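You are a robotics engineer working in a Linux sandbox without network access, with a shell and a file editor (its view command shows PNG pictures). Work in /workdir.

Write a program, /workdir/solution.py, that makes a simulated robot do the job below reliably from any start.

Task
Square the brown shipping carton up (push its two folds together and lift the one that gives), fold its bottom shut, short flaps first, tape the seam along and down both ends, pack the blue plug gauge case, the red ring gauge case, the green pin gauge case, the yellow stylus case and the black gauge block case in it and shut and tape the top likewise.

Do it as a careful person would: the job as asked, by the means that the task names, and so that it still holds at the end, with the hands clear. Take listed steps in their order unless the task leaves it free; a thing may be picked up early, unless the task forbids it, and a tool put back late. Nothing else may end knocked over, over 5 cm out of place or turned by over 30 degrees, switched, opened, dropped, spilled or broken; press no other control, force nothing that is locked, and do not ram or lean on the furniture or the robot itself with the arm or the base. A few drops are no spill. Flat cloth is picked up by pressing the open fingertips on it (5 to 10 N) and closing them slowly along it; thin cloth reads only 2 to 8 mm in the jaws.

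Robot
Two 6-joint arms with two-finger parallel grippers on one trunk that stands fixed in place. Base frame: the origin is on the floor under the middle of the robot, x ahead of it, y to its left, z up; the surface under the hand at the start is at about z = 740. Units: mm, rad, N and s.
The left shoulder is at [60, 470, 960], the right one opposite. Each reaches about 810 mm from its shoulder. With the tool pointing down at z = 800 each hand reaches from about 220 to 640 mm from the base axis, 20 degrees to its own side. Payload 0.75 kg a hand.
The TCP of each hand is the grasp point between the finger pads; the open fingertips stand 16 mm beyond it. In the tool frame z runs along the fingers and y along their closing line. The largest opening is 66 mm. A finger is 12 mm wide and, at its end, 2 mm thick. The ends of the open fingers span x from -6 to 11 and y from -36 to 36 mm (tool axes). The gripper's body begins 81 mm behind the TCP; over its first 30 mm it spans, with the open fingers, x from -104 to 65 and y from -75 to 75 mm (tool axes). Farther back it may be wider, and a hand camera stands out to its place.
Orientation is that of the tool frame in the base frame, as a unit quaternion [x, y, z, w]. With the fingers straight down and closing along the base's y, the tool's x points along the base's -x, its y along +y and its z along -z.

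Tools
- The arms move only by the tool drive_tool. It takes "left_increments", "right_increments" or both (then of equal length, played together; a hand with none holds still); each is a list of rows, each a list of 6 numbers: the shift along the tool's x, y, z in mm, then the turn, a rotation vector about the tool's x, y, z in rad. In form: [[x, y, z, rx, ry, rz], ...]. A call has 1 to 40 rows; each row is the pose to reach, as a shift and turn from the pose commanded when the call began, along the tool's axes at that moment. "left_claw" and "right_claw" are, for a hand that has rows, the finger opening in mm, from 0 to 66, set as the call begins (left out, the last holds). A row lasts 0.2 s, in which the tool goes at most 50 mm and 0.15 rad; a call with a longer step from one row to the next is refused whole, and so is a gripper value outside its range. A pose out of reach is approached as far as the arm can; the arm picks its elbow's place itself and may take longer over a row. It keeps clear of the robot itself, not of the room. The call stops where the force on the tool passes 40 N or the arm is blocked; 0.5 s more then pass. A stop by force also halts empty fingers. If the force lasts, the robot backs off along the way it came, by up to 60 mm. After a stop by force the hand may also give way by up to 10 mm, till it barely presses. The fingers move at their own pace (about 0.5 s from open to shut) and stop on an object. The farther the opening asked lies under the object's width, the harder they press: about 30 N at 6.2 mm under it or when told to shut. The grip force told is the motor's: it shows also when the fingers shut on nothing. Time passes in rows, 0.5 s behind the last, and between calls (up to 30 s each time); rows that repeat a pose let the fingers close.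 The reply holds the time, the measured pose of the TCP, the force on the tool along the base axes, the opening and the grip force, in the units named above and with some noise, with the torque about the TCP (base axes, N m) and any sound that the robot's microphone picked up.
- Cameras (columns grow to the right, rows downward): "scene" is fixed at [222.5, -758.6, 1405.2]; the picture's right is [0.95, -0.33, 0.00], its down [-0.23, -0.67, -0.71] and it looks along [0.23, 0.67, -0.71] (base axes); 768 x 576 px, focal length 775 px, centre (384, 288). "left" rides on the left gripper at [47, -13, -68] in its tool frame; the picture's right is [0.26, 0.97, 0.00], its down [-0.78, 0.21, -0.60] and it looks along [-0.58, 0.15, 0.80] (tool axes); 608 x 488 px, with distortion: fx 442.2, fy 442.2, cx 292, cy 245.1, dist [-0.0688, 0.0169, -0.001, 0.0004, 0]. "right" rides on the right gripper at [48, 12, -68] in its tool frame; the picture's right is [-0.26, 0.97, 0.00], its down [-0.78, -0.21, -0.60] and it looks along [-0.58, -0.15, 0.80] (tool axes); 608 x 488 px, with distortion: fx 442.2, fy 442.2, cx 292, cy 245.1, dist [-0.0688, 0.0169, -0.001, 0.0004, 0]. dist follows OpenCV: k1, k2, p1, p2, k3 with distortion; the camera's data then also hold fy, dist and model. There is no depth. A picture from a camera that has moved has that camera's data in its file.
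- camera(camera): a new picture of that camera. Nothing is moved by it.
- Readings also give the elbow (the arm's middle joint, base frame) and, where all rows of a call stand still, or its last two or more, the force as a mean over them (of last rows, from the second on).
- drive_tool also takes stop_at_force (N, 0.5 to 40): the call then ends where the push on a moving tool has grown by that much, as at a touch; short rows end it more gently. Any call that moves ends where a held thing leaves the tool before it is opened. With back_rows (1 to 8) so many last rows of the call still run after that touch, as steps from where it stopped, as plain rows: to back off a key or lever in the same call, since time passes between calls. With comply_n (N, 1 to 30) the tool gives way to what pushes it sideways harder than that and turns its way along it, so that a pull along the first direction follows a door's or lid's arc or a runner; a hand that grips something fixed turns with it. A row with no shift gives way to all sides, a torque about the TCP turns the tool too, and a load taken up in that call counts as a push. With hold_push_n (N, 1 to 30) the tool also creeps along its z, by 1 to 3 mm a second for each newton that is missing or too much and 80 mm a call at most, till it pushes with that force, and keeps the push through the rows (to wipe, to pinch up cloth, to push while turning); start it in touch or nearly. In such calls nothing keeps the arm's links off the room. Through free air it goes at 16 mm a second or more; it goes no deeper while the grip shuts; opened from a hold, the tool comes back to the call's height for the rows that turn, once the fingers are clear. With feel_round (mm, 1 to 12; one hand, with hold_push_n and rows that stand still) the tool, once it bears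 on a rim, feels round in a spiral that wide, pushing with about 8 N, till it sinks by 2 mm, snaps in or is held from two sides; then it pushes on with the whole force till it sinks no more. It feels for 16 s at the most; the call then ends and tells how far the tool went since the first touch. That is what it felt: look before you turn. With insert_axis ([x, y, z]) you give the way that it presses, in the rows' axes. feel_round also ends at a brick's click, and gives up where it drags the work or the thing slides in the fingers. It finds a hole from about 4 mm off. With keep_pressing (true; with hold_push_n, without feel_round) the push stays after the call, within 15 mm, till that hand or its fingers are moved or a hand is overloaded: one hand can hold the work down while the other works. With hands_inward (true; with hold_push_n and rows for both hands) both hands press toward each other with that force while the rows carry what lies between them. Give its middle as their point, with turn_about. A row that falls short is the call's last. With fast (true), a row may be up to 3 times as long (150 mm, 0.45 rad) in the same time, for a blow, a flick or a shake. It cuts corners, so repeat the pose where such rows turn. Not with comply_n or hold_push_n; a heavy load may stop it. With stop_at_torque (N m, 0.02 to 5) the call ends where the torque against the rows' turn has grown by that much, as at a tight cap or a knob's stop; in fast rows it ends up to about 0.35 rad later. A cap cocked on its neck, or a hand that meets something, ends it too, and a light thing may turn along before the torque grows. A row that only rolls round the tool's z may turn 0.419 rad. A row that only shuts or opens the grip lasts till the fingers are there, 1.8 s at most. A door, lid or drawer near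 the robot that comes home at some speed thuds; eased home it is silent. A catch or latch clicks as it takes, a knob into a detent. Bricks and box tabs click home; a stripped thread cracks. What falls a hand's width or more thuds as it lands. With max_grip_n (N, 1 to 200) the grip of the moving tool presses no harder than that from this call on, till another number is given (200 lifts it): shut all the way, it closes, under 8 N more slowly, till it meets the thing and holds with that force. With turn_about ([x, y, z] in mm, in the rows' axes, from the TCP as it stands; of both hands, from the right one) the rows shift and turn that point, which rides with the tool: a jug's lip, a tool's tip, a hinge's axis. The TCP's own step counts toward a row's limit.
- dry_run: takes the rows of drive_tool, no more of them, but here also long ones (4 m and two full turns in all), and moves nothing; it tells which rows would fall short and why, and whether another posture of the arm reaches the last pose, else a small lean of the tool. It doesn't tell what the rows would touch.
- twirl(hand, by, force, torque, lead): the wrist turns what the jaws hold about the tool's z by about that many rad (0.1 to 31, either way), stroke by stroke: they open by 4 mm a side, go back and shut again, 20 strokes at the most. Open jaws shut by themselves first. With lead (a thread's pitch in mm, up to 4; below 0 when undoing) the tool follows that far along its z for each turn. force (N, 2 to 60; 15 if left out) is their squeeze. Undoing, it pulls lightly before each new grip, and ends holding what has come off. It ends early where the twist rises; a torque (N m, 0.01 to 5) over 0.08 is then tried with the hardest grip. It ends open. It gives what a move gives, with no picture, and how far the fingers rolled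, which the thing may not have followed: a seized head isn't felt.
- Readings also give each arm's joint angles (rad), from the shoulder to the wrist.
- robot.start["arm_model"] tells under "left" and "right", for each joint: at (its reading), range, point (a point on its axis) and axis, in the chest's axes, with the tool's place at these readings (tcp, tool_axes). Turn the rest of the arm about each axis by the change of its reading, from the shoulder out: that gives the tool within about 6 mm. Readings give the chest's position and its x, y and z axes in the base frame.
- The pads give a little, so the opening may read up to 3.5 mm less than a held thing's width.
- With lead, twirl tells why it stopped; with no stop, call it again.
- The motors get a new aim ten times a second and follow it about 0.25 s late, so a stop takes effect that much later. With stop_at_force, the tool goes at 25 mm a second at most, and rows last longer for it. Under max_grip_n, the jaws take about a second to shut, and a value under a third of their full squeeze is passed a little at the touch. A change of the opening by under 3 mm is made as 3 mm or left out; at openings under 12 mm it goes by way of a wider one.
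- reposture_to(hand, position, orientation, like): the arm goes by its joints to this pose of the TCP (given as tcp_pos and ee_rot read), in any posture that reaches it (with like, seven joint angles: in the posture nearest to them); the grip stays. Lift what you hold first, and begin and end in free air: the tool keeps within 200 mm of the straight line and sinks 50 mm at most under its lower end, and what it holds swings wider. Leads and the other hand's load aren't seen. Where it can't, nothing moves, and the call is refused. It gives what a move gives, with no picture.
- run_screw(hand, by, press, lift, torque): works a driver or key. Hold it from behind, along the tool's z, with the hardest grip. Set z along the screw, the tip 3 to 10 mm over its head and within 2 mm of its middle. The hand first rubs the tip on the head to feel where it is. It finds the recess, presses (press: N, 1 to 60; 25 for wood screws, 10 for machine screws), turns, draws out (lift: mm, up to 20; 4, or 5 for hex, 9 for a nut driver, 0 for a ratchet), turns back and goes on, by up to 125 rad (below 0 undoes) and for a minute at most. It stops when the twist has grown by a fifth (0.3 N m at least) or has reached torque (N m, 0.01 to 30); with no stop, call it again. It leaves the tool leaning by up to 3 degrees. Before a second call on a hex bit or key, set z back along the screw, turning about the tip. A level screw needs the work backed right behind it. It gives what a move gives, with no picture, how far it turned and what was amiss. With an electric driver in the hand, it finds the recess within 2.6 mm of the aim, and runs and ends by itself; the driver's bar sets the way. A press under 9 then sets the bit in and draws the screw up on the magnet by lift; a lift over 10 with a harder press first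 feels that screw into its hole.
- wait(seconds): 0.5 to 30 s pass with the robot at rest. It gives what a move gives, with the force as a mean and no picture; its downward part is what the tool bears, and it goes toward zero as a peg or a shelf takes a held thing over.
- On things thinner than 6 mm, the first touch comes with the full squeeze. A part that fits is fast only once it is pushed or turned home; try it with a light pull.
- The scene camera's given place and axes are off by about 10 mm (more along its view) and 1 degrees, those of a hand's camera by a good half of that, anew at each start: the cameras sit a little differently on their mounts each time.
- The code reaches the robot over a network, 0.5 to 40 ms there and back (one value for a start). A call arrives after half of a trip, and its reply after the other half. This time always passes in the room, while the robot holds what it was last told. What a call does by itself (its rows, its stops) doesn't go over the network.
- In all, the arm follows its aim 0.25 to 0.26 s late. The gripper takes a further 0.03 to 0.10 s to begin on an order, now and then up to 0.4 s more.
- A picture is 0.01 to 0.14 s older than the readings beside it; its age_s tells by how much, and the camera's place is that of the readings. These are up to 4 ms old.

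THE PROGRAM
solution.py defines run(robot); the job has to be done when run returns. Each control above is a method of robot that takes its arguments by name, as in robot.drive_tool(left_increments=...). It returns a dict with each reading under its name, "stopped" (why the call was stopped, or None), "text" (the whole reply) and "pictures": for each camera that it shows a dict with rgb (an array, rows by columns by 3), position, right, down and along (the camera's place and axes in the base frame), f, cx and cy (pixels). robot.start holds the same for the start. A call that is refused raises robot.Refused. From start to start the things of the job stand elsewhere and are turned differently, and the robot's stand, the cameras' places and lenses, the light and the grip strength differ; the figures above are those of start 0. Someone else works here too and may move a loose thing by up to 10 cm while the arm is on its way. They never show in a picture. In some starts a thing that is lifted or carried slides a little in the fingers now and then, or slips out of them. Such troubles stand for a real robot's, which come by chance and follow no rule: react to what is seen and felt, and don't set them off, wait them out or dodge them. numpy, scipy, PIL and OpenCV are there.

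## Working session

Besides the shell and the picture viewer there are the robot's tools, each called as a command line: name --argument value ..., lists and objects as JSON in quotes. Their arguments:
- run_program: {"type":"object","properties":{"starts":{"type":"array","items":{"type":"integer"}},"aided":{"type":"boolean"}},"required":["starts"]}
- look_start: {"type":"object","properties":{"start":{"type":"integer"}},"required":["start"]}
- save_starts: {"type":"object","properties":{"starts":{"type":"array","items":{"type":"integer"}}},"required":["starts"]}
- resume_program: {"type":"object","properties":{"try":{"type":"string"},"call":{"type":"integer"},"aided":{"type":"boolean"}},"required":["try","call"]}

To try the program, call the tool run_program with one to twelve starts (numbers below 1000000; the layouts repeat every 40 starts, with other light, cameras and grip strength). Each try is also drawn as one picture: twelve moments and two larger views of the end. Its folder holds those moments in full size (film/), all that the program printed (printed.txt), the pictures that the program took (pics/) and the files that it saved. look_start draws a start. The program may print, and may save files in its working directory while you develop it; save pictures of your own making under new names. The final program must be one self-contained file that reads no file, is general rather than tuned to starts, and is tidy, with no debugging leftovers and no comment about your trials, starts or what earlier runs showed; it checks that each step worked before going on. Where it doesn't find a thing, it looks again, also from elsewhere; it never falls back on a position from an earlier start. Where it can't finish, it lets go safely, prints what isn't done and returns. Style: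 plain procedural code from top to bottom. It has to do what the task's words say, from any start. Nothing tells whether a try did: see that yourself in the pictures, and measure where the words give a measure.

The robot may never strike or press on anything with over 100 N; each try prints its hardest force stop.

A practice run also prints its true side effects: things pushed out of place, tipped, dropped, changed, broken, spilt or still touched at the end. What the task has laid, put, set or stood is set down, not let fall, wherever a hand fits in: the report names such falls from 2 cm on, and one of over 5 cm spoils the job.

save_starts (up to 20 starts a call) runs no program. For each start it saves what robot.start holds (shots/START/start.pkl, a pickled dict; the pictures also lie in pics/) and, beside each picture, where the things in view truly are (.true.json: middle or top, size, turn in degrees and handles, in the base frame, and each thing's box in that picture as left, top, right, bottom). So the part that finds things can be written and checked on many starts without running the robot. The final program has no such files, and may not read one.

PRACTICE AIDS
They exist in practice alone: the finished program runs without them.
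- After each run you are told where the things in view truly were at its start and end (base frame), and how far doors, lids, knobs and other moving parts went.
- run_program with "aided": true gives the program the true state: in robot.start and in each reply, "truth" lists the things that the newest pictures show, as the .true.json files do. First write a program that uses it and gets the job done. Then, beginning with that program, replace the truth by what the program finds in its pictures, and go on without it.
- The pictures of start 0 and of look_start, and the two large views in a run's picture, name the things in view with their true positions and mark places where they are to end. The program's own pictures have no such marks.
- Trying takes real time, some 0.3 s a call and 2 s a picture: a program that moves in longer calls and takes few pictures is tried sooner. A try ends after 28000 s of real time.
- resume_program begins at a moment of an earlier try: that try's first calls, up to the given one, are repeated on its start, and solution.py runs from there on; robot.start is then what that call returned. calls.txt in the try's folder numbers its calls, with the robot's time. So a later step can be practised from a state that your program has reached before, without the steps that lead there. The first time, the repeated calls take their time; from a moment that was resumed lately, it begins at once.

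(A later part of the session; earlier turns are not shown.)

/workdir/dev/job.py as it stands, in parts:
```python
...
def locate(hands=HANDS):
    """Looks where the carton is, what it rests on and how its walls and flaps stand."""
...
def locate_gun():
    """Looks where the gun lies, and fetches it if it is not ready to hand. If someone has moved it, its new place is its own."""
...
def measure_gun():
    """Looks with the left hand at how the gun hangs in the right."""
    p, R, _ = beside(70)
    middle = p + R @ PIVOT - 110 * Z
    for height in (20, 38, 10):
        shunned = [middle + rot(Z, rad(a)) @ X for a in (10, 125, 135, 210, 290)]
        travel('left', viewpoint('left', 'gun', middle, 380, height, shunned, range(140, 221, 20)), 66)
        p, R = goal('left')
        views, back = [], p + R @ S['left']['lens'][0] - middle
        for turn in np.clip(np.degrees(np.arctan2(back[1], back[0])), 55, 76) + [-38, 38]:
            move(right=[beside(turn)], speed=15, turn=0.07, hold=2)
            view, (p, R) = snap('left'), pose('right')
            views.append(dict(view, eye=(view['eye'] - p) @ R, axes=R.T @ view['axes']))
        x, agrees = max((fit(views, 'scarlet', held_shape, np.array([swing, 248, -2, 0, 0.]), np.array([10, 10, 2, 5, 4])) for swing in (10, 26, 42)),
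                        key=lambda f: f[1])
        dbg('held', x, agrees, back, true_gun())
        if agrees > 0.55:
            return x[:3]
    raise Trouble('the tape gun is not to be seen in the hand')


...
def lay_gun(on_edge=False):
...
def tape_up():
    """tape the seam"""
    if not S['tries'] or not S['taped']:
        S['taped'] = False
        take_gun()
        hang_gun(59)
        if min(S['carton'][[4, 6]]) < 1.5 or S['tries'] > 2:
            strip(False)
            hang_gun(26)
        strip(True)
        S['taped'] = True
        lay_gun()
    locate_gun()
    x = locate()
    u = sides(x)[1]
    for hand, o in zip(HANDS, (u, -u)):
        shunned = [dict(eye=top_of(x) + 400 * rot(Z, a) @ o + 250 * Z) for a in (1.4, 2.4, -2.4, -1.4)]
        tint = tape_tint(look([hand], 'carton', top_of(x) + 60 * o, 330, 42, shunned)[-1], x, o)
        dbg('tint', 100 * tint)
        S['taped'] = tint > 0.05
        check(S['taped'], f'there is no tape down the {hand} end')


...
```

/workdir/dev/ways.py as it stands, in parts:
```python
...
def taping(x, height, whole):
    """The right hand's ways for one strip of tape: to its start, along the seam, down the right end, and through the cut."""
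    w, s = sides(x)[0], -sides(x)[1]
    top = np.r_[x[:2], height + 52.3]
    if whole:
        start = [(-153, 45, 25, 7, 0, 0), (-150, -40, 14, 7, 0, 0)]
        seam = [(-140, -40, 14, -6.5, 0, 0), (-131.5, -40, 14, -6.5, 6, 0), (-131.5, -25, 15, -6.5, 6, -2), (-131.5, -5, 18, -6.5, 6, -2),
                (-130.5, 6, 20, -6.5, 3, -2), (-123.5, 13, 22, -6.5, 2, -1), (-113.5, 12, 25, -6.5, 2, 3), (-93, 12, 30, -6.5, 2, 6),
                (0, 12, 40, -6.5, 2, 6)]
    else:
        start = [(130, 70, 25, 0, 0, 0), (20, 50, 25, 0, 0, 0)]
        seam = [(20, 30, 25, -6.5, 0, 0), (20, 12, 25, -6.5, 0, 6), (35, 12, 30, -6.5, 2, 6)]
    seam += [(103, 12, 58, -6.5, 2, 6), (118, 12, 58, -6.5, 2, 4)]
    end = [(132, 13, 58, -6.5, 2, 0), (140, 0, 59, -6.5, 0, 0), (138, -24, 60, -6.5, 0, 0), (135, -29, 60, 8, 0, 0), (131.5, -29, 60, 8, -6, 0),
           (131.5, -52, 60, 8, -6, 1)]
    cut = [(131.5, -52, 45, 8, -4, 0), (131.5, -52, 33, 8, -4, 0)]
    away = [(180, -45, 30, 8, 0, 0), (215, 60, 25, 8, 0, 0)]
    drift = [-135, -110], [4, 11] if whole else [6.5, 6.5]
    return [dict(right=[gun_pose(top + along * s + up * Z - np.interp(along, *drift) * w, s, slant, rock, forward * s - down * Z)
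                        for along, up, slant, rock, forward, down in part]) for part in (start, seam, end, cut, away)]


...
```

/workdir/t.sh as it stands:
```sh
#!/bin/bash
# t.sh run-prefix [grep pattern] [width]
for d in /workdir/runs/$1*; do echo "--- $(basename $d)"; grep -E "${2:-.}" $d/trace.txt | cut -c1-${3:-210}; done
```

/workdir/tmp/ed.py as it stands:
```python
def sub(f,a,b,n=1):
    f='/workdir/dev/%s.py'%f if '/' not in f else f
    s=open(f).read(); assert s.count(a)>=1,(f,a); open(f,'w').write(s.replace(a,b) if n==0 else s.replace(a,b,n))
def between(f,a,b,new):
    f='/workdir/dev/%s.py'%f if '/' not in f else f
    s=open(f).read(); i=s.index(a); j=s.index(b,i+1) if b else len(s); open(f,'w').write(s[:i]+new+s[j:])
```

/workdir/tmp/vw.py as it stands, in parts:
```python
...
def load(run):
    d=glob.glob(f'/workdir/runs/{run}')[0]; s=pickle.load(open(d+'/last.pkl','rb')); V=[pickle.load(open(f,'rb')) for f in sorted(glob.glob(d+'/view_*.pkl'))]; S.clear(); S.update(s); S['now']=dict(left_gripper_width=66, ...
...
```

```bash
cd /workdir; cat dev/see.py
```

```text
import cv2
from scipy.ndimage import map_coordinates
from scipy.optimize import least_squares
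from scipy.sparse import coo_matrix
from scipy.sparse.csgraph import connected_components
from mo import *

TABLE = 740.
LEVELS = np.array([TABLE, TABLE + 12.8])
HEIGHTS = dict(side=TABLE + 83.5, flaps=TABLE + 131, bottom=TABLE + 52.3)
CASES = dict(blue=(90, 36, 28), red=(48, 48, 30), green=(52, 48, 32), yellow=(75, 36, 26), black=(50, 40, 28))
ANY = (-180, 180)
COLOURS = dict(brown=((38, 72), (0.19, 9), (0.15, 9)), red=((-25, 22), (0.25, 9), (0.15, 9)), yellow=((69, 105), (0.25, 9), (0.2, 9)),
               green=((120, 180), (0.15, 9), (0.12, 9)), blue=((-150, -105), (0.22, 9), (0.15, 9)), black=(ANY, (0, 0.2), (0, 0.42)),
               gun=((-25, 22), (0.25, 9), (0.15, 9)), scarlet=((-25, 20), (0.55, 9), (0.15, 9)), tape=((-25, 75), (0.45, 9), (0.15, 9)),
               label=(ANY, (0, 0.17), (0, 9)), grey=(ANY, (0, 0.25), (0.2, 0.68)), plain=(ANY, (0, 0.2), (0, 9)), white=(ANY, (0, 0.12), (0.7, 9)))


def snap(hand):
    picture = call('camera', camera=hand)['pictures'][hand]
    p, R = reading(hand)
    axes = Rotation.from_matrix(np.column_stack([picture['right'], picture['down'], picture['along']])).as_matrix()
    return aim(dict(hand=hand, rgb=picture['rgb'], q=joints(hand) - S[hand]['offset'], mount=(R.T @ (picture['position'] - p), R.T @ axes),
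                    focal=np.array([picture['f'], picture['fy']]), centre=np.array([picture['cx'], picture['cy']]), dist=picture['dist']))


def learn_camera(hand, views):
    """Which pixels the fingers leave clear, and which colour the bare table has in this camera."""
    pictures = np.array([v['rgb'] for v in views if v['hand'] == hand])
    pixels = pictures[:, ::8, ::8].reshape(-1, 3).astype(np.float32)
    pixels = pixels[pixels.max(axis=1) < 250]
    pixels = pixels[pixels[:, 2] > np.percentile(pixels[:, 2], 75)]
    S[hand].update(clear=cv2.erode(np.uint8(np.sort(pictures.max(axis=3), axis=0)[-2] > 90) * 255, np.ones((7, 7))),
                   white=np.median(pixels / pixels[:, 1:2], axis=0), lens=next(v['mount'] for v in views if v['hand'] == hand))


def aim(view):
    arm = S[view['hand']]
    p, R = fk(view['hand'], view['q'] + arm['offset'])
    view['eye'], view['axes'] = p + R @ (view['mount'][0] + arm['mount'][0]), R @ view['mount'][1] @ arm['mount'][1]
    return view


def project(view, points):
    c = (np.asarray(points) - view['eye']) @ view['axes']
    n = c[..., :2] / np.maximum(c[..., 2:], 1)
    r = np.minimum((n * n).sum(axis=-1, keepdims=True), 2)
    k1, k2, p1, p2, _ = view['dist']
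    return (n * (1 + r * (k1 + r * k2) + 2 * (n @ [p2, p1])[..., None]) + r * [p2, p1]) * view['focal'] + view['centre']


def sample(view, image, points):
    pixels = project(view, points).astype(np.float32)
    return cv2.remap(image, pixels[..., 0], pixels[..., 1], cv2.INTER_LINEAR)


def grid(low, high, step, z):
    x, y = np.meshgrid(np.arange(low[0], high[0], step), np.arange(low[1], high[1], step), indexing='ij')
    return np.dstack([x, y, np.full_like(x, z)])


def features(view):
    """Distinct spots of a picture as seen from above: their places on the table, rays in the camera's axes, and looks."""
    middle = view['eye'] + view['axes'][:, 2] * (TABLE - view['eye'][2]) / view['axes'][2, 2]
    points = grid(middle - 350, middle + 350, 0.7, TABLE + 5)
    grey = cv2.GaussianBlur(cv2.cvtColor(view['rgb'], cv2.COLOR_RGB2GRAY), (0, 0), 0.6)
    inside = cv2.erode(sample(view, S[view['hand']]['clear'], points), np.ones((9, 9)))
    spots, looks = cv2.SIFT_create(1500, contrastThreshold=0.012).detectAndCompute(sample(view, grey, points), inside)
    places = points[0, 0] + np.array([[s.pt[1], s.pt[0], 0] for s in spots]) * 0.7
    rays = (places - view['eye']) @ view['axes']
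    return places, rays / np.linalg.norm(rays, axis=1, keepdims=True), looks


def matches(views):
    """For all spots their view and ray; the pairs of spots that look alike; and which pairs lie in one plane."""
    found = [features(v) for v in views]
    first = np.cumsum([0] + [len(f[0]) for f in found])
    pairs, flat = [], []
    for i, (places, _, looks) in enumerate(found):
        for j in range(i):
            alike = np.array([(a.queryIdx, a.trainIdx) for a, b in cv2.BFMatcher().knnMatch(looks, found[j][2], k=2)
                              if a.distance < 0.78 * b.distance and np.linalg.norm(places[a.queryIdx] - found[j][0][a.trainIdx]) < 160])
            if len(alike) >= 12:
                good = cv2.findHomography(places[alike[:, 0], :2], found[j][0][alike[:, 1], :2], cv2.RANSAC, 4.0)[1].ravel() > 0
                pairs += list(alike + first[[i, j]])
                flat += list(good & (good.sum() >= 10))
    return np.repeat(np.arange(len(views)), np.diff(first)), np.vstack([f[1] for f in found]), np.array(pairs), np.array(flat)


def triangulate(views, seen, rays, spot):
    """The points that the rays meet in, and by how many pixels each ray misses its point."""
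    eyes = np.array([v['eye'] for v in views])[seen]
    rays = np.einsum('nij,nj->ni', np.array([v['axes'] for v in views])[seen], rays)
    across = np.eye(3) - rays[:, :, None] * rays[:, None]
    gather = coo_matrix((np.ones(len(spot)), (spot, np.arange(len(spot))))).tocsr()
    points = np.linalg.solve((gather @ across.reshape(-1, 9)).reshape(-1, 3, 3) + 1e-9 * np.eye(3),
                             (gather @ np.einsum('nij,nj->ni', across, eyes))[..., None])[..., 0]
    d = points[spot] - eyes
    return points, np.cross(rays, d) / np.linalg.norm(d, axis=1, keepdims=True) * views[0]['focal'][0]


def calibrate(views):
    """Finds the errors of both arms that make all views agree."""
    spread = np.array([0.04] * 6 + [6.] * 3 + [0.01] * 3 + [3.] * 3 + [0.006] * 2)
    seen, rays, pairs, good = matches(views)
    x = np.zeros(34)

    def meet(x, sightings):
        for hand, errors in zip(HANDS, x.reshape(2, 17) * spread):
            trust(hand, errors)
        return triangulate([aim(v) for v in views], *sightings)

    def misses(x):
        points, miss = meet(x, sightings)
        return np.r_[(miss * weight[spot, None]).ravel(), (points[:, 2] - level) * pull, x * 0.7]

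    for scales in ((30, 10, 4, 2), (2, 1.2, 1, 1)):
        spot = connected_components(coo_matrix((np.ones(good.sum()), pairs[good].T), shape=(len(seen),) * 2))[1]
        keep = np.bincount(spot)[spot] >= 3
        spot = np.unique(spot[keep], return_inverse=True)[1]
        sightings = seen[keep], rays[keep], spot
        for scale in scales:
            points, miss = meet(x, sightings)
            worst = np.zeros(len(points))
            np.maximum.at(worst, spot, np.linalg.norm(miss, axis=1))
            weight = 1 / np.sqrt(1 + (worst / scale) ** 4)
            off = points[:, 2, None] - LEVELS
            off -= max(np.arange(-7, 7, 0.25), key=lambda dz: weight @ np.exp(-((off - dz) / 1.5) ** 2).sum(axis=1))
            level = LEVELS[np.abs(off).argmin(axis=1)]
            pull = 0.25 * weight * (np.abs(off).min(axis=1) < 1.8) * (scale < 2)
            x = least_squares(misses, x, max_nfev=3).x
        miss = meet(x, (seen[pairs].ravel(), rays[pairs].reshape(-1, 3), np.repeat(np.arange(len(pairs)), 2)))[1]
        good = np.linalg.norm(miss[::2], axis=1) < 0.9
    if np.mean(worst < 2) < 0.6:
        raise Trouble('the pictures do not agree with each other')
    meet(x, sightings)


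def tints(view):
    """Hue in degrees, colourfulness and lightness of each pixel, with the bare table as white."""
    if 'tints' not in view:
        rgb = cv2.GaussianBlur(view['rgb'].astype(np.float32), (0, 0), 0.9) / S[view['hand']]['white']
        a, b = np.log((rgb[..., 0] + 8) / (rgb[..., 1] + 8)), np.log((rgb[..., 1] + 8) / (rgb[..., 2] + 8))
        light = rgb.max(axis=2)
        view['tints'] = np.degrees(np.arctan2(b, a)), np.hypot(a, b), light / max(np.percentile(light, 97), 190)
    return view['tints']


def filled(mask, convex=False):
    for outline in cv2.findContours(mask, cv2.RETR_EXTERNAL, cv2.CHAIN_APPROX_SIMPLE)[0]:
        cv2.fillPoly(mask, [cv2.convexHull(outline) if convex and cv2.contourArea(outline) < 40000 else outline], 1)
    return mask


def patch(view, colour):
    """Where a picture shows this colour, and where it can be told at all."""
    hue, strength, light = tints(view)
    hues, strengths, lights = COLOURS[colour]
    mask = np.uint8((hue >= hues[0]) & (hue <= hues[1]) & (strength >= strengths[0]) & (strength <= strengths[1]) & (light >= lights[0]) & (light <= lights[1]))
    known = S[view['hand']]['clear'] // 255 if hues == ANY else np.uint8((light > 0.36) | (mask > 0))
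    if colour == 'label':
        mask = dark_labels(light, mask & known)
    mask = cv2.morphologyEx(cv2.morphologyEx(mask & known, cv2.MORPH_OPEN, np.ones((2, 2))), cv2.MORPH_CLOSE, np.ones((5, 5)))
    if colour not in ('brown', 'white', 'plain'):
        mask = filled(mask, colour in CASES)
    known = cv2.morphologyEx(cv2.morphologyEx(known | mask, cv2.MORPH_CLOSE, np.ones((5, 5))), cv2.MORPH_OPEN, np.ones((5, 5)))
    return mask, cv2.erode(known, np.ones((7, 7)), borderValue=0)


def dark_labels(light, plain):
    """The white labels that have a dark, colourless rim: the black case is known by its label."""
    labels = np.zeros_like(plain)
    for least in (0.55, 0.65, 0.75, 0.85):
        white = plain & (light > least)
        for outline in cv2.findContours(white, cv2.RETR_LIST, cv2.CHAIN_APPROX_SIMPLE)[0]:
            if 100 < cv2.contourArea(outline) < 15000:
                label = cv2.fillConvexPoly(np.zeros_like(white), cv2.convexHull(outline), 1)
                rim = cv2.dilate(label, np.ones((7, 7))) > cv2.dilate(label, np.ones((3, 3)))
                if white[label > 0].mean() > 0.45 and np.mean(plain[rim] * (light[rim] < 0.6 * np.percentile(light[label > 0], 90))) > 0.85:
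                    labels |= label
    return labels


def overview(views, colour, points):
    """For points in the room, the share of the views in which they have this colour."""
    votes = sum(sample(v, np.float32(np.dstack([m * k, k])), points) for v in views for m, k in [patch(v, colour)])
    return votes[..., 0] / np.maximum(votes[..., 1], 0.9)


def block(centre, axes, half):
    corners = np.array([[-1, -1], [1, -1], [1, 1], [-1, 1], ])
    return [centre + (np.insert(corners, k, s, axis=1) * half) @ axes.T for k in range(3) for s in (-1, 1)]


def rims(faces, n=12):
    """Points all round the rim of each face."""
    return np.array([f if len(f) > 4 else (f[:, None] + (np.roll(f, -1, axis=0) - f)[:, None] * np.arange(n)[:, None] / n).reshape(-1, 3) for f in faces])


def search(share, points, shape, yaws):
    """The place and turn at which a shape, seen from above, covers a colour best and has none of it round about."""
    step = points[1, 0, 0] - points[0, 0, 0]
    best = []
    for yaw in yaws:
        outline = rims(shape([0, 0, yaw]))[..., 1::-1] / step
        n = int(np.abs(outline).max()) + 8
        inside = np.zeros((2 * n + 1, 2 * n + 1), np.float32)
        for face in outline:
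            cv2.fillPoly(inside, [np.int32(np.round(face + n))], 1)
        around = cv2.dilate(inside, np.ones((13, 13))) - cv2.dilate(inside, np.ones((3, 3)))
        score = cv2.filter2D(np.float32(share), -1, inside / inside.sum() - around / around.sum(), borderType=cv2.BORDER_CONSTANT)
        best.append((score.max(), *points.reshape(-1, 3)[score.argmax(), :2], yaw))
    return np.array(max(best)[1:]), max(best)[0]


def fit(views, colour, shape, guess, spread, reach=25, slack=3):
    """Moves a shape till its outline lies on the outline of a colour. Returns its figures and the share of the outline that agrees."""
    maps = []
    for view in views:
        mask, known = patch(view, colour)
        far = cv2.distanceTransform(1 - (cv2.morphologyEx(mask, cv2.MORPH_GRADIENT, cv2.getStructuringElement(cv2.MORPH_CROSS, (3, 3))) & known), cv2.DIST_L2, 5)
        maps.append((view, np.minimum(far + 0.5, 200) * (1 - 2. * mask), known))

    def misses(x):
        points = rims(shape(guess + x * spread))
        return np.r_[np.concatenate([map_coordinates(far, project(v, points[on]).T[::-1], order=1, mode='nearest') for (v, far, _), on in zip(maps, chosen)]), x]

    x = np.zeros(len(guess))
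    for scale in np.maximum(reach / 2.5 ** np.arange(5), 1.5):
        points, chosen = rims(shape(guess + x * spread)), []
        for view, _, known in maps:
            pixels = np.int32(np.round(project(view, points)))
            drawn = np.zeros_like(known)
            for face in pixels:
                cv2.fillPoly(drawn, [face], 1)
            drawn = filled(cv2.morphologyEx(drawn, cv2.MORPH_CLOSE, np.ones((9, 9))))
            rim = known & (1 - cv2.erode(drawn, np.ones((3, 3))))
            chosen.append(rim[np.clip(pixels[..., 1], 0, len(rim) - 1), np.clip(pixels[..., 0], 0, rim.shape[1] - 1)] > 0)
        if sum(on.sum() for on in chosen) < 12:
            return guess, 0.
        x = least_squares(misses, x, loss='cauchy', f_scale=scale, bounds=(-3, 3), max_nfev=8).x
    return guess + x * spread, np.mean(np.abs(misses(x)[:-len(x)]) < slack)


def level(x, z):
    return np.array([x[0], x[1], z]), rot(Z, x[2])


def sides(x):
    """The directions away from the robot and to its left, as a thing is turned."""
    return rot(Z, x[2]).T[:2]


def top_of(x):
    return np.r_[x[:2], HEIGHTS[S['rests on']] + 52.3]


def on_seam(views, x):
    """The figures of the shut carton, shifted and turned onto the dark line between its flaps if this shows."""
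    w, u = sides(x)
    along, across = np.meshgrid(np.arange(-110., 110), np.arange(-20, 20.1, 0.5))
    reds = [sample(v, np.float32(v['rgb'][..., 0]), top_of(x) + u * along[..., None] + w * across[..., None]) for v in views]
    dark = np.mean([np.clip(1 - red / (np.median(red, axis=0) + 1), 0, 0.3) for red in reds], axis=0)
    score, shift, turn = max((dark[np.int32(40.5 + 2 * (shift - turn * along[0])), np.arange(220)].mean(), shift, turn)
                             for shift in np.arange(-10, 10.1, 0.5) for turn in np.arange(-0.08, 0.081, 0.005))
    dbg('seam', score, shift, np.degrees(turn))
    return x + np.r_[shift * w[:2], turn, np.zeros(5)] * (score > 0.05)


def tape_tint(view, x, out):
    """How much redder than the board beside it the strip's place is on this end of the carton."""
    down, across = np.meshgrid(np.arange(24., 46, 2), np.arange(-44., 45, 2))
    points = top_of(x) + 118.5 * out - Z * down[..., None] + sides(x)[0] * across[..., None]
    rgb = sample(view, cv2.GaussianBlur(np.float32(view['rgb']), (0, 0), 1), points) + 4
    red, off = np.log(rgb[..., 0] / rgb[..., 1]), np.abs(across[:, 0])
    return np.median(red[off < 16]) - np.median(red[off > 31])


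def carton_faces(middle, axes, shear, upper, lower):
    """Walls and flaps of the carton. The flaps' angles run near, left, far, right."""
    w, u, v = axes.T
    wall = w * np.sin(shear) - u * np.cos(shear)
    corners = [middle + 80 * a * wall + 115 * b * u for a, b in ((-1, -1), (-1, 1), (1, 1), (1, -1))]
    faces = []
    for i, (t, high) in enumerate(zip((u, wall, -u, -wall), (50.5, 47, 50.5, 47))):
        a, b, out = corners[i], corners[(i + 1) % 4], np.cross(v, t)
        faces.append(np.array([a - 3 * t - high * v, b + 3 * t - high * v, b + 3 * t + high * v, a - 3 * t + high * v]) + 3.5 * out)
        for up, angle in ((v, upper[i]), (-v, lower)):
            flap = 80 * (up * np.cos(angle) - out * np.sin(angle))
            faces.append(np.array([a + t, b - t, b - t + flap, a + t + flap]) + high * up + 1.75 * (out * (1 + np.cos(angle)) + up * np.sin(angle)))
    return faces


def carton_shape(x):
    """x: place, turn, the angle between the walls, and the angles of the four flaps that are being worked on."""
    middle, axes = level(x, HEIGHTS[S['rests on']])
    if S['rests on'] == 'side':
        middle, axes = middle - 80 * (1 - np.sin(x[3])) * Z, axes @ rot(Y, -np.pi / 2)
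    return carton_faces(middle, axes, x[3], x[4:], np.pi / 2 * (S['rests on'] == 'bottom'))


def flat_shape(x):
    return carton_shape(np.r_[x, rad(2), np.zeros(4)])


def tray_shape(x):
    return block(*level(x, TABLE + 8), np.array([135, 95, 8]))


def lyings(colour):
    """The ways in which a case may lie, upright first: the colour that it is known by, and its size along, across and upward."""
    a, b, c = CASES[colour]
    sizes = [(a, b, c)] + ([(a, c, b)] if a > 55 else [(c, a, b), (c, b, a)])
    return [('label', (a, b, c))] * (colour == 'black') + [(colour, size) for size in sizes]


def case_shape(tint, size, floor=TABLE + 4):
    if tint == 'label':
        return lambda x: block(*level(x, floor + size[2]), np.array([21, 10.5, 0]))[-1:]
    return lambda x: block(*level(x, floor + size[2] / 2), np.array(size) / 2)


def gun_faces(origin, axes):
    """The red parts of the tape gun, about the middle of its roll at the height of the handle's middle."""
    a = np.arange(48) * np.pi / 24
    return block(origin + axes @ [-124, -26, 0], axes, np.array([64, 11, 15])) + [origin + np.c_[37 * np.cos(a), 37 * np.sin(a), 27 + 0 * a] @ axes.T]


def gun_shape(x):
    return gun_faces(*level(x, TABLE + 29))


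def held_axes(swing, rock):
    """The gun's axes in the tool's frame, when it has swung about the closing line and rocked between the fingers."""
    return rot(Y, rad(swing)) @ rot(X, rad(rock)) @ np.column_stack([Z, Y, -X])


def held_shape(x):
    """x: swing, the roller's distance along the gun and to its side, rock, and a shift across the handle."""
    axes = held_axes(x[0], x[3])
    return gun_faces(PIVOT + axes @ [x[1] - 106, 26 + x[4], x[2]], axes)


def find(views, colour, shape, z, low, high, yaws=range(-90, 90, 6)):
    """Place and turn of a thing that lies between two corners, or None."""
    points = grid((max(low[0], S['edge'] - 140 * (colour == 'brown')), low[1]), high, 2.5, z)
    guess, score = search(overview(views, colour, points), points, shape, rad(yaws))
    x, agrees = fit(views, colour, shape, guess, np.array([15, 15, 0.2]))
    S['dbg'] = score, agrees
    return x if score > 0.25 and agrees > 0.55 else None


def gun_parts():
    """The gun's convex parts in its own axes, each with its paint: 0 none, 1 red, 2 tape."""
    def ring(along, left, radius, ups, step=24):
        return [[along + radius * np.cos(a), left + radius * np.sin(a), up] for a in rad(range(0, 360, step)) for up in ups]

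    handle = [[along, -26 + 11.5 * np.cos(a), 16 * np.sin(a)] for along in (-188, -60) for a in rad(range(0, 360, 45))]
    plate = [[along, left, -28] for along, left in ((-78, -44), (-78, 10), (30, 16), (112, -55), (108, -68))]
    web = [[along, left, up] for along, left in ((40, 34), (112, -52)) for up in (-23, 25)]
    parts = [(ring(0, 0, 53, (-23, 25)), 2), (ring(0, 0, 37, [-25]), 1), (ring(0, 0, 37, [27]), 1), (handle, 1), (web, 2),
             (ring(106, -61, 12, (-23, 25), 60), 2), (plate, 0)]
    return np.vstack([points for points, _ in parts]), np.cumsum([len(points) for points, _ in parts])[:-1], [paint for _, paint in parts]


def paint_gun(view, parts, origin, axes):
    """The paints that the gun would show in a picture of a third the size."""
    eye, (points, ends, paints) = (view['eye'] - origin) @ axes, parts
    corners = np.split(np.int32((np.clip(project(view, origin + points @ axes.T), -999, 1999) - 1) * 8 / 3), ends)
    order = ([3] * int(eye[0] > 0) + [5, 4] * int(eye[0] <= 0) + [0] + [1] * int(eye[2] < -25) + [2] * int(eye[2] > 27)
             + ([4, 5] if eye[0] > 0 else [3]) + [6] * int(eye[2] < -28))
    picture = np.zeros(np.array(view['rgb'].shape[:2]) // 3, np.uint8)
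    for i in order:
        cv2.fillConvexPoly(picture, cv2.convexHull(corners[i]), paints[i], shift=3)
    return picture


def gun_evidence(view):
    """For red and for tape, in a picture of a third the size: 1 where it is seen, -1 where it is not, 0 where something may hide it."""
    carton = np.zeros(view['rgb'].shape[:2], np.uint8)
    cv2.fillConvexPoly(carton, cv2.convexHull(np.int32(project(view, np.vstack(carton_shape(S['carton']))))), 1)
    hue, strength, light = tints(view)
    clear = S[view['hand']]['clear'] // 255 * (1 - cv2.dilate(carton, np.ones((9, 9))))
    red = (hue > -25) & (hue < 18) & (strength > 0.3) & (light > 0.15)
    tape = (hue >= 18) & (hue < 75) & (strength > 0.25) & (light > 0.15)
    maps = [red - clear * ~red * 1., clear * (tape * 2. - 1)]
    return [np.float32(m[1:len(m) // 3 * 3:3, 1:m.shape[1] // 3 * 3:3]) for m in maps]


def find_fallen_gun(views, around):
    """Origin and axes of the gun, however it lies, and how well the pictures agree with them."""
    def tally(origin, axes, count):
        return sum(weight * count(seen[picture == paint]) for view, both in zip(views, evidence) for picture in [paint_gun(view, parts, origin, axes)]
                   for seen, paint, weight in zip(both, (1, 2), (1, 0.5)))

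    def rated(middle, axes):
        origin = middle + axes @ [124, 26, 0]
        return tally(origin, axes, np.sum) - 10 * len(views) * max(TABLE - 5 - origin[2] - (parts[0] @ axes[2]).min(), 0), middle, axes

    def best(guesses, count):
        return sorted(guesses, key=lambda guess: -guess[0])[:count]

    parts, evidence, rng = gun_parts(), [gun_evidence(v) for v in views], np.random.default_rng(0)
    reds = [cv2.resize(cv2.blur(red, (2, 2)), None, fx=3, fy=3) for red, _ in evidence]
    points = np.vstack([grid(around - 250, around + 250, 5, z) for z in TABLE + np.arange(10, 300, 5)])
    points = points[sum(sample(v, red, points) for v, red in zip(views, reds)) > max(1.4, len(views) / 2 - 0.5)]
    ends = np.array([(a, b) for a, b in (rng.choice(points, (20000, 2)) if len(points) else []) if 45 < np.linalg.norm(b - a) < 130][:2000])
    if not len(ends):
        return None, None, 0.
    middles, alongs = ends.mean(axis=1), np.array([unit(b - a) for a, b in ends])
    cover = sum(sample(v, red, middles[:, None] + alongs[:, None] * np.arange(-60, 61, 6)[:, None]) for v, red in zip(views, reds)).sum(axis=1)
    guesses = [best([rated(middles[i] + along * rng.uniform(-10, 25), frame(along, rng.normal(size=3))[:, [2, 0, 1]]) for _ in range(16)], 1)[0]
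               for i in np.argsort(-cover)[np.arange(45) ** 2 // 2 % len(ends)] for along in (alongs[i], -alongs[i])]
    for spread in 0.87 ** np.arange(20):
        guesses = [best([(score, middle, axes)] + [rated(middle + axes @ step[3:], axes @ mat(step[:3]))
                                                   for step in rng.normal(size=(16, 6)) * spread * [0.3, 0.08, 0.08, 12, 4, 4]], 1)[0]
                   for score, middle, axes in best(guesses, int(2 + 45 * spread**2))]
    _, middle, axes = best(guesses, 1)[0]
    origin = middle + axes @ [124, 26, 0]
    return origin, axes, tally(origin, axes, np.sum) / (tally(origin, axes, np.count_nonzero) + 200)
```

```bash
cd /workdir/tmp; python3 - <<'E'
from ed import *
sub('job',"""        if agrees > 0.55:
            return x[:3]
""","""        if agrees > 0.55:
            return x[0], max(x[1], 243), x[2]
""")
sub('ways',"""    drift = [-135, -110], [4, 11] if whole else [6.5, 6.5]
""","""    drift = [-135, -110, 120], [4, 11, 11 + 5 * (height == HEIGHTS['flaps'])] if whole else [6.5] * 3
""")
E
cd /workdir; ./t.sh 074 'held' 150 | awk '{print}' | head -50; ls runs/074* | head; ls shots | head -50 | tr '\n' ' '
```

```text
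--- 074_start856
   . 138 held [19 248 -3 -1 -1] 0.85 [-37 355 130] roller[440 -405 913] sw19 rock0 rel[237 86 -10]
   . 145 held [26 248 -3 -1 -1] 0.87 [-37 355 130] roller[450 -427 912] sw25 rock0 rel[258 98 -12]
   . 165 held [25 247 0 4 -2] 0.9 [-37 355 130] roller[468 -413 915] sw24 rock6 rel[247 111 -9]
   . 413 held [20 245 -3 -1 -2] 0.92 [-34 320 201] roller[441 -412 836] sw19 rock0 rel[244 57 -8]
   . 420 held [26 246 -4 -1 -1] 0.94 [-34 320 201] roller[453 -435 835] sw25 rock1 rel[268 70 -10]
   . 440 held [26 247 -3 4 -2] 0.95 [-34 320 201] roller[470 -425 835] sw25 rock5 rel[257 86 -10]
--- 074_start859
   . 159 held [23 246 -3 0 0] 0.88 [-37 355 130] roller[441 -413 912] sw22 rock1 rel[255 69 -11]
   . 179 held [24 248 1 4 -2] 0.93 [-37 355 130] roller[462 -403 913] sw23 rock6 rel[253 86 -11]
   . 431 held [24 245 0 -1 0] 0.97 [-34 320 201] roller[444 -423 833] sw23 rock1 rel[261 57 -12]
   . 451 held [24 246 -1 5 0] 0.95 [-34 320 201] roller[462 -410 834] sw23 rock6 rel[248 75 -11]
--- 074_start863
   . 130 held [25 244 -4 -1 -3] 0.85 [-37 355 130] roller[449 -442 915] sw26 rock0 rel[265 85 -8]
   . 150 held [25 244 -3 4 -2] 0.89 [-37 355 130] roller[464 -426 917] sw24 rock5 rel[257 99 -7]
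   . 427 held [29 244 -1 -1 -3] 0.94 [-34 320 201] roller[452 -438 833] sw28 rock0 rel[279 60 -11]
   . 447 held [27 245 -1 3 -2] 0.97 [-34 320 201] roller[466 -421 835] sw26 rock5 rel[263 75 -10]
--- 074_start864
   . 149 held [24 248 -4 -1 -1] 0.89 [-34 320 201] roller[401 -434 910] sw23 rock1 rel[261 9 -14]
   . 169 held [24 249 -4 5 1] 0.88 [-34 320 201] roller[415 -425 911] sw24 rock5 rel[256 23 -13]
   . 410 held [25 244 -3 -1 0] 0.92 [-34 320 201] roller[403 -440 833] sw25 rock0 rel[265 14 -11]
   . 430 held [25 245 -3 5 1] 0.9 [-34 320 201] roller[421 -432 834] sw25 rock5 rel[257 32 -10]
--- 074_start866
   . 138 held [31 244 -3 -1 -1] 0.96 [-34 320 201] roller[418 -446 915] sw30 rock1 rel[280 73 -9]
   . 158 held [30 245 -2 2 -1] 0.96 [-34 320 201] roller[425 -438 914] sw30 rock3 rel[275 74 -9]
   . 377 held [31 244 -1 -1 -1] 0.96 [-34 320 201] roller[417 -460 835] sw31 rock1 rel[289 31 -10]
   . 397 held [30 247 -3 2 0] 0.95 [-34 320 201] roller[425 -449 834] sw30 rock3 rel[277 38 -11]
--- 074_start868
   . 149 held [27 245 -1 -1 -1] 0.95 [-37 355 130] roller[453 -429 914] sw26 rock1 rel[267 86 -10]
   . 169 held [28 247 -1 3 -1] 0.92 [-37 355 130] roller[465 -419 914] sw26 rock4 rel[259 94 -10]
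   . 428 held [28 245 -2 0 2] 0.93 [-34 320 201] roller[457 -438 834] sw27 rock1 rel[274 72 -11]
   . 448 held [29 247 -1 1 1] 0.91 [-34 320 201] roller[460 -436 831] sw28 rock2 rel[272 75 -13]
#465 lay_gun<tape_up r[644 -569 772] e[6 0 7] F[1 0 0] w0 stopped in row 18 (right hand): the held thing left the tool; the comm  | BBF=90 BTF=91 FBF=
  !!  Trouble('stopped in row 18 (right hand): the held thing left the tool; the commanded pose is now the measured one') ['tape_up:516', 'lay_gun:457
--- 074_start871
   . 148 held [29 244 -2 0 -1] 0.89 [-37 355 130] roller[453 -441 914] sw28 rock1 rel[273 92 -10]
   . 168 held [28 244 -1 2 -1] 0.93 [-34 320 201] roller[461 -430 914] sw28 rock3 rel[271 98 -10]
   . 450 held [29 243 -2 -1 -2] 0.97 [-34 320 201] roller[453 -443 835] sw28 rock1 rel[277 66 -10]
   . 470 held [29 243 -2 2 -2] 0.94 [-34 320 201] roller[464 -438 836] sw28 rock4 rel[271 77 -9]
--- 074_start872
   . 166 held [33 238 -6 0 8] 0.65 [-34 320 201] roller[408 -456 912] sw31 rock0 rel[287 64 -12]
   . 173 held [28 237 -6 1 9] 0.65 [-34 320 201] roller[403 -441 911] sw27 rock0 rel[273 57 -12]
   . 193 held [26 238 -8 4 9] 0.58 [-34 320 201] roller[412 -434 910] sw27 rock3 rel[270 60 -13]
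   . 425 held [30 235 -6 1 6] 0.75 [-34 320 201] roller[409 -459 839] sw30 rock1 rel[286 28 -6]
   . 445 held [32 234 -5 5 12] 0.57 [110 340 130] roller[417 -447 837] sw29 rock3 rel[274 36 -8]
   . 497 held [31 238 -5 0 4] 0.72 [-34 320 201] roller[410 -460 834] sw31 rock0 rel[288 28 -11]
runs/074_start856:
at_0_0.pkl
at_124_5.pkl
at_196_6.pkl
at_222_7.pkl
at_232_8.pkl
at_242_9.pkl
at_272_10.pkl
at_299_11.pkl
at_312_12.pkl
0 1 10 11 12 13 14 15 16 17 18 19 2 20 21 22 23 24 25 26 27 28 29 3 30 31 32 33 34 35 36 37 38 39 4 5 6 7 8 9 
```

```bash
cd /workdir; python3 - <<'E'
import json,glob
for s in sorted(glob.glob('shots/*'),key=lambda p:int(p.split('/')[-1]) if p.split('/')[-1].isdigit() else 0)[:3]:
    for f in glob.glob(s+'/pics/*scene*.true.json'):
        d=json.load(open(f))
        print(s, str(d)[:1800]); break
E
```

```text
shots/0 {'time_s': 0.0, 'things': [{'name': 'brown shipping carton', 'centre': [390.0, -152.0, 742.0], 'size': [230.0, 101.0, 4.0], 'yaw': -88.0, 'tilt': 0, 'foot_top_z': [740.0, 743.0]}, {'name': 'blue plug gauge case', 'centre': [428.0, 125.0, 758.0], 'size': [36.0, 90.0, 28.0], 'yaw': -91.0, 'tilt': 0, 'foot_top_z': [744.0, 772.0], 'box': [297, 145, 365, 182]}, {'name': 'brown shipping carton inside', 'top': [346.0, -153.0, 823.0], 'size': [218.0, 148.0], 'yaw': -88.0}, {'name': 'red ring gauge case', 'centre': [446.0, 39.0, 759.0], 'size': [48.0, 48.0, 30.0], 'yaw': -91.0, 'tilt': 0, 'foot_top_z': [744.0, 774.0], 'box': [340, 175, 383, 217]}, {'name': 'green pin gauge case', 'centre': [284.0, 41.0, 760.0], 'size': [48.0, 52.0, 32.0], 'yaw': -91.0, 'tilt': 0, 'foot_top_z': [744.0, 776.0], 'box': [217, 194, 265, 241]}, {'name': 'yellow stylus case', 'centre': [301.0, 127.0, 757.0], 'size': [36.0, 75.0, 26.0], 'yaw': -91.0, 'tilt': 0, 'foot_top_z':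 [744.0, 770.0], 'box': [211, 160, 271, 197]}, {'name': 'black gauge block case', 'centre': [364.0, 40.0, 758.0], 'size': [50.0, 40.0, 28.0], 'yaw': -91.0, 'tilt': 0, 'foot_top_z': [744.0, 772.0], 'box': [282, 186, 321, 229]}, {'name': 'grey outgoing tray', 'centre': [365.0, 80.0, 748.0], 'size': [190.0, 270.0, 16.0], 'yaw': -91.0, 'tilt': 0, 'foot_top_z': [740.0, 756.0], 'box': [186, 142, 407, 262]}, {'name': 'brown shipping carton back wall', 'centre': [394.0, -312.0, 751.0], 'moves': 'turns', 'axis': [-1.0, -0.03, 0.0], 'pivot': [398.0, -427.0, 749.0], 'now': 178.0, 'shut_open': [90.0, 0.0], 'box': [332, 323, 507, 529]}, {'name': 'brown shipping carton back top flap', 'centre': [486.0, -309.0, 751.0], 'handles': [[518.0, -308.0, 751.0]], 'moves': 'turns', 'axis': [-0.03, 1.0, 0.0], 'pivot': [445.0, -310.0, 751.0], 'now': 0.0, 'shu
shots/1 {'time_s': 0.0, 'things': [{'name': 'brown shipping carton', 'centre': [510.0, -50.0, 742.0], 'size': [230.0, 101.0, 4.0], 'yaw': -90.0, 'tilt': 0, 'foot_top_z': [740.0, 743.0]}, {'name': 'blue plug gauge case', 'centre': [592.0, 256.0, 758.0], 'size': [36.0, 90.0, 28.0], 'yaw': -90.0, 'tilt': 0, 'foot_top_z': [744.0, 772.0], 'box': [251, 353, 295, 394]}, {'name': 'brown shipping carton inside', 'top': [465.0, -50.0, 823.0], 'size': [218.0, 148.0], 'yaw': -90.0}, {'name': 'red ring gauge case', 'centre': [612.0, 170.0, 759.0], 'size': [48.0, 48.0, 30.0], 'yaw': -90.0, 'tilt': 0, 'foot_top_z': [744.0, 774.0], 'box': [279, 324, 312, 357]}, {'name': 'green pin gauge case', 'centre': [450.0, 170.0, 760.0], 'size': [48.0, 52.0, 32.0], 'yaw': -90.0, 'tilt': 0, 'foot_top_z': [744.0, 776.0], 'box': [336, 371, 371, 402]}, {'name': 'yellow stylus case', 'centre': [465.0, 256.0, 757.0], 'size': [36.0, 75.0, 26.0], 'yaw': -90.0, 'tilt': 0, 'foot_top_z':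 [744.0, 770.0], 'box': [299, 391, 339, 429]}, {'name': 'black gauge block case', 'centre': [530.0, 170.0, 758.0], 'size': [50.0, 40.0, 28.0], 'yaw': -90.0, 'tilt': 0, 'foot_top_z': [744.0, 772.0], 'box': [309, 347, 338, 378]}, {'name': 'brown shipping carton front bottom flap', 'centre': [419.0, -50.0, 742.0], 'handles': [[386.0, -13.0, 742.0]], 'moves': 'turns', 'axis': [0.0, 1.0, 0.0], 'pivot': [459.0, -50.0, 742.0], 'now': 0.0, 'shut_open': [90.0, 0.0], 'box': [403, 302, 479, 373]}, {'name': 'brown shipping carton left bottom flap', 'centre': [423.0, -15.0, 748.0], 'handles': [[390.0, -41.0, 749.0]], 'moves': 'turns', 'axis': [0.0, -1.0, 0.03], 'pivot': [463.0, -15.0, 748.0], 'now': 0.0, 'shut_open': [90.0, 0.0], 'box': [399, 302, 459, 371]}, {'name': 'brown shipping carton back bottom flap', 'centre': [419.0, -210.0, 751.0], 'ha
shots/2 {'time_s': 0.0, 'things': [{'name': 'brown shipping carton', 'centre': [509.0, -1.0, 742.0], 'size': [230.0, 101.0, 4.0], 'yaw': -106.0, 'tilt': 0, 'foot_top_z': [740.0, 743.0], 'box': [308, 288, 392, 333]}, {'name': 'blue plug gauge case', 'centre': [351.0, 207.0, 758.0], 'size': [36.0, 90.0, 28.0], 'yaw': 91.0, 'tilt': 0, 'foot_top_z': [744.0, 772.0], 'box': [374, 354, 424, 386]}, {'name': 'brown shipping carton inside', 'top': [466.0, 11.0, 823.0], 'size': [218.0, 148.0], 'yaw': -106.0}, {'name': 'red ring gauge case', 'centre': [329.0, 293.0, 759.0], 'size': [48.0, 48.0, 30.0], 'yaw': 91.0, 'tilt': 0, 'foot_top_z': [744.0, 774.0], 'box': [379, 387, 412, 420]}, {'name': 'green pin gauge case', 'centre': [491.0, 295.0, 760.0], 'size': [48.0, 52.0, 32.0], 'yaw': 91.0, 'tilt': 0, 'foot_top_z': [744.0, 776.0], 'box': [297, 366, 332, 400]}, {'name': 'yellow stylus case', 'centre': [478.0, 209.0, 757.0], 'size': [36.0, 75.0, 26.0], 'yaw':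 91.0, 'tilt': 0, 'foot_top_z': [744.0, 770.0], 'box': [317, 342, 359, 370]}, {'name': 'black gauge block case', 'centre': [411.0, 294.0, 758.0], 'size': [50.0, 40.0, 28.0], 'yaw': 91.0, 'tilt': 0, 'foot_top_z': [744.0, 772.0], 'box': [339, 378, 368, 409]}, {'name': 'brown shipping carton back bottom flap', 'centre': [378.0, -130.0, 751.0], 'handles': [[337.0, -157.0, 751.0]], 'moves': 'turns', 'axis': [-0.27, -0.96, 0.0], 'pivot': [417.0, -141.0, 751.0], 'now': 0.0, 'shut_open': [90.0, 0.0], 'box': [391, 239, 474, 302]}, {'name': 'grey outgoing tray', 'centre': [412.0, 254.0, 748.0], 'size': [190.0, 270.0, 16.0], 'yaw': 91.0, 'tilt': 0, 'foot_top_z': [740.0, 756.0], 'box': [278, 334, 441, 437]}, {'name': 'brown shipping carton front bottom flap', 'centre': [421.0, 24.0, 742.0], 'handles': [[400.0, 69.0, 742.0]], 'moves': 'turns', 'axis': 
```

```bash
cd /workdir/tmp; python3 - <<'E'
from ed import *
sub('job',"""        lay_gun()
    locate_gun()
    x = locate()
""","""        lay_gun()
    if S['rests on'] == 'flaps':
        locate_gun()
    x = locate()
""")
E
cd /workdir; ls runs/074_start868 | head -40; ./t.sh 074 '!!|fetch|nudge|fallen' 220 | sed -n '/868/,/871/p' | head -30; python3 - <<'E'
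import json,glob
names={}
for s in range(40):
    for f in glob.glob(f'/workdir/shots/{s}/pics/*.true.json'):
        for t in json.load(open(f))['things']:
            if 'carton' not in t['name'] and 'case' not in t['name']:
                names.setdefault(t['name'],{})[s]=t
for n,v in names.items(): print(n,len(v), list(v.values())[0])
E
```

```text
at_0_0.pkl
at_134_5.pkl
at_200_6.pkl
at_226_7.pkl
at_236_8.pkl
at_246_9.pkl
at_271_10.pkl
at_298_11.pkl
at_322_12.pkl
at_346_13.pkl
at_377_14.pkl
at_413_15.pkl
at_47_1.pkl
at_58_2.pkl
at_88_3.pkl
at_98_4.pkl
calls.txt
film
film.png
last.pkl
pics
printed.txt
solution.py
trace.txt
view_0006.pkl
view_0008.pkl
view_0010.pkl
view_0012.pkl
view_0014.pkl
view_0016.pkl
view_0018.pkl
view_0020.pkl
view_0022.pkl
view_0024.pkl
view_0026.pkl
view_0028.pkl
view_0030.pkl
view_0033.pkl
view_0035.pkl
view_0037.pkl
--- 074_start868
  !!  Trouble('stopped in row 18 (right hand): the held thing left the tool; the commanded pose is now the measured one') ['tape_up:516', 'lay_gun:457', 'move:228', 'play:199']
   . 488 fallen q0.00  | c[791 -619 767] h[851 -545 761] yaw-119 tilt176
   . 490 fallen q0.59 c[789 -629 777] h[847 -560 765] z[3 -19 -98] | c[791 -619 767] h[851 -545 761] yaw-119 tilt176
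   . 492 fallen q0.65 c[791 -627 768] h[848 -558 762] z[-6 -4 -100] | c[791 -619 767] h[851 -545 761] yaw-119 tilt176
   . 494 fallen q0.71 c[791 -626 769] h[848 -556 765] z[-2 -4 -100] | c[791 -619 767] h[851 -545 761] yaw-119 tilt176
   . 494 fetch None
  !!  Trouble('no hand has room to draw it aside') ['tape_up:517', 'locate_gun:104', 'fetch_gun:485', 'nudge:737', 'check:29']
   . 521 fallen q0.00  | c[791 -619 767] h[851 -545 761] yaw-119 tilt176
   . 523 fallen q0.60 c[792 -626 768] h[849 -556 763] z[-5 -4 -100] | c[791 -619 767] h[851 -545 761] yaw-119 tilt176
   . 525 fallen q0.56 c[790 -626 770] h[846 -555 769] z[-4 2 -100] | c[791 -619 767] h[851 -545 761] yaw-119 tilt176
   . 527 fallen q0.67 c[791 -627 767] h[849 -557 760] z[-6 -4 -100] | c[791 -619 767] h[851 -545 761] yaw-119 tilt176
   . 527 fetch None
  !!  Trouble('no hand has room to draw it aside') ['tape_up:517', 'locate_gun:104', 'fetch_gun:485', 'nudge:737', 'check:29']
   . 554 fallen q0.00  | c[791 -619 767] h[851 -545 761] yaw-119 tilt176
   . 556 fallen q0.64 c[790 -626 769] h[847 -555 767] z[-5 1 -100] | c[791 -619 767] h[851 -545 761] yaw-119 tilt176
   . 558 fallen q0.68 c[792 -628 763] h[849 -557 759] z[-7 -1 -100] | c[791 -619 767] h[851 -545 761] yaw-119 tilt176
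   . 560 fallen q0.74 c[791 -627 766] h[849 -558 761] z[-9 -1 -100] | c[791 -619 767] h[851 -545 761] yaw-119 tilt176
   . 560 fetch None
  !!  Trouble('no hand has room to draw it aside') ['tape_up:517', 'locate_gun:104', 'fetch_gun:485', 'nudge:737', 'check:29']
   . 587 fallen q0.00  | c[791 -619 767] h[851 -545 761] yaw-119 tilt176
   . 589 fallen q0.57 c[789 -625 774] h[843 -552 777] z[1 4 -100] | c[791 -619 767] h[851 -545 761] yaw-119 tilt176
   . 591 fallen q0.60 c[790 -626 770] h[847 -555 767] z[-5 0 -100] | c[791 -619 767] h[851 -545 761] yaw-119 tilt176
   . 593 fallen q0.70 c[792 -628 766] h[851 -559 759] z[-7 -4 -100] | c[791 -619 767] h[851 -545 761] yaw-119 tilt176
   . 593 fetch None
  !!  Trouble('no hand has room to draw it aside') ['tape_up:517', 'locate_gun:104', 'fetch_gun:485', 'nudge:737', 'check:29']
   . 620 fallen q0.00  | c[791 -619 767] h[851 -545 761] yaw-119 tilt176
   . 622 fallen q0.61 c[791 -628 765] h[848 -558 761] z[-7 -1 -100] | c[791 -619 767] h[851 -545 761] yaw-119 tilt176
   . 624 fallen q0.56 c[790 -625 772] h[846 -554 770] z[-2 -1 -100] | c[791 -619 767] h[851 -545 761] yaw-119 tilt176
   . 626 fallen q0.67 c[791 -628 769] h[848 -558 763] z[-5 -5 -100] | c[791 -619 767] h[851 -545 761] yaw-119 tilt176
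grey outgoing tray 37 {'name': 'grey outgoing tray', 'centre': [365.0, 80.0, 748.0], 'size': [190.0, 270.0, 16.0], 'yaw': -91.0, 'tilt': 0, 'foot_top_z': [740.0, 756.0], 'box': [104, -13, 473, 279]}
```

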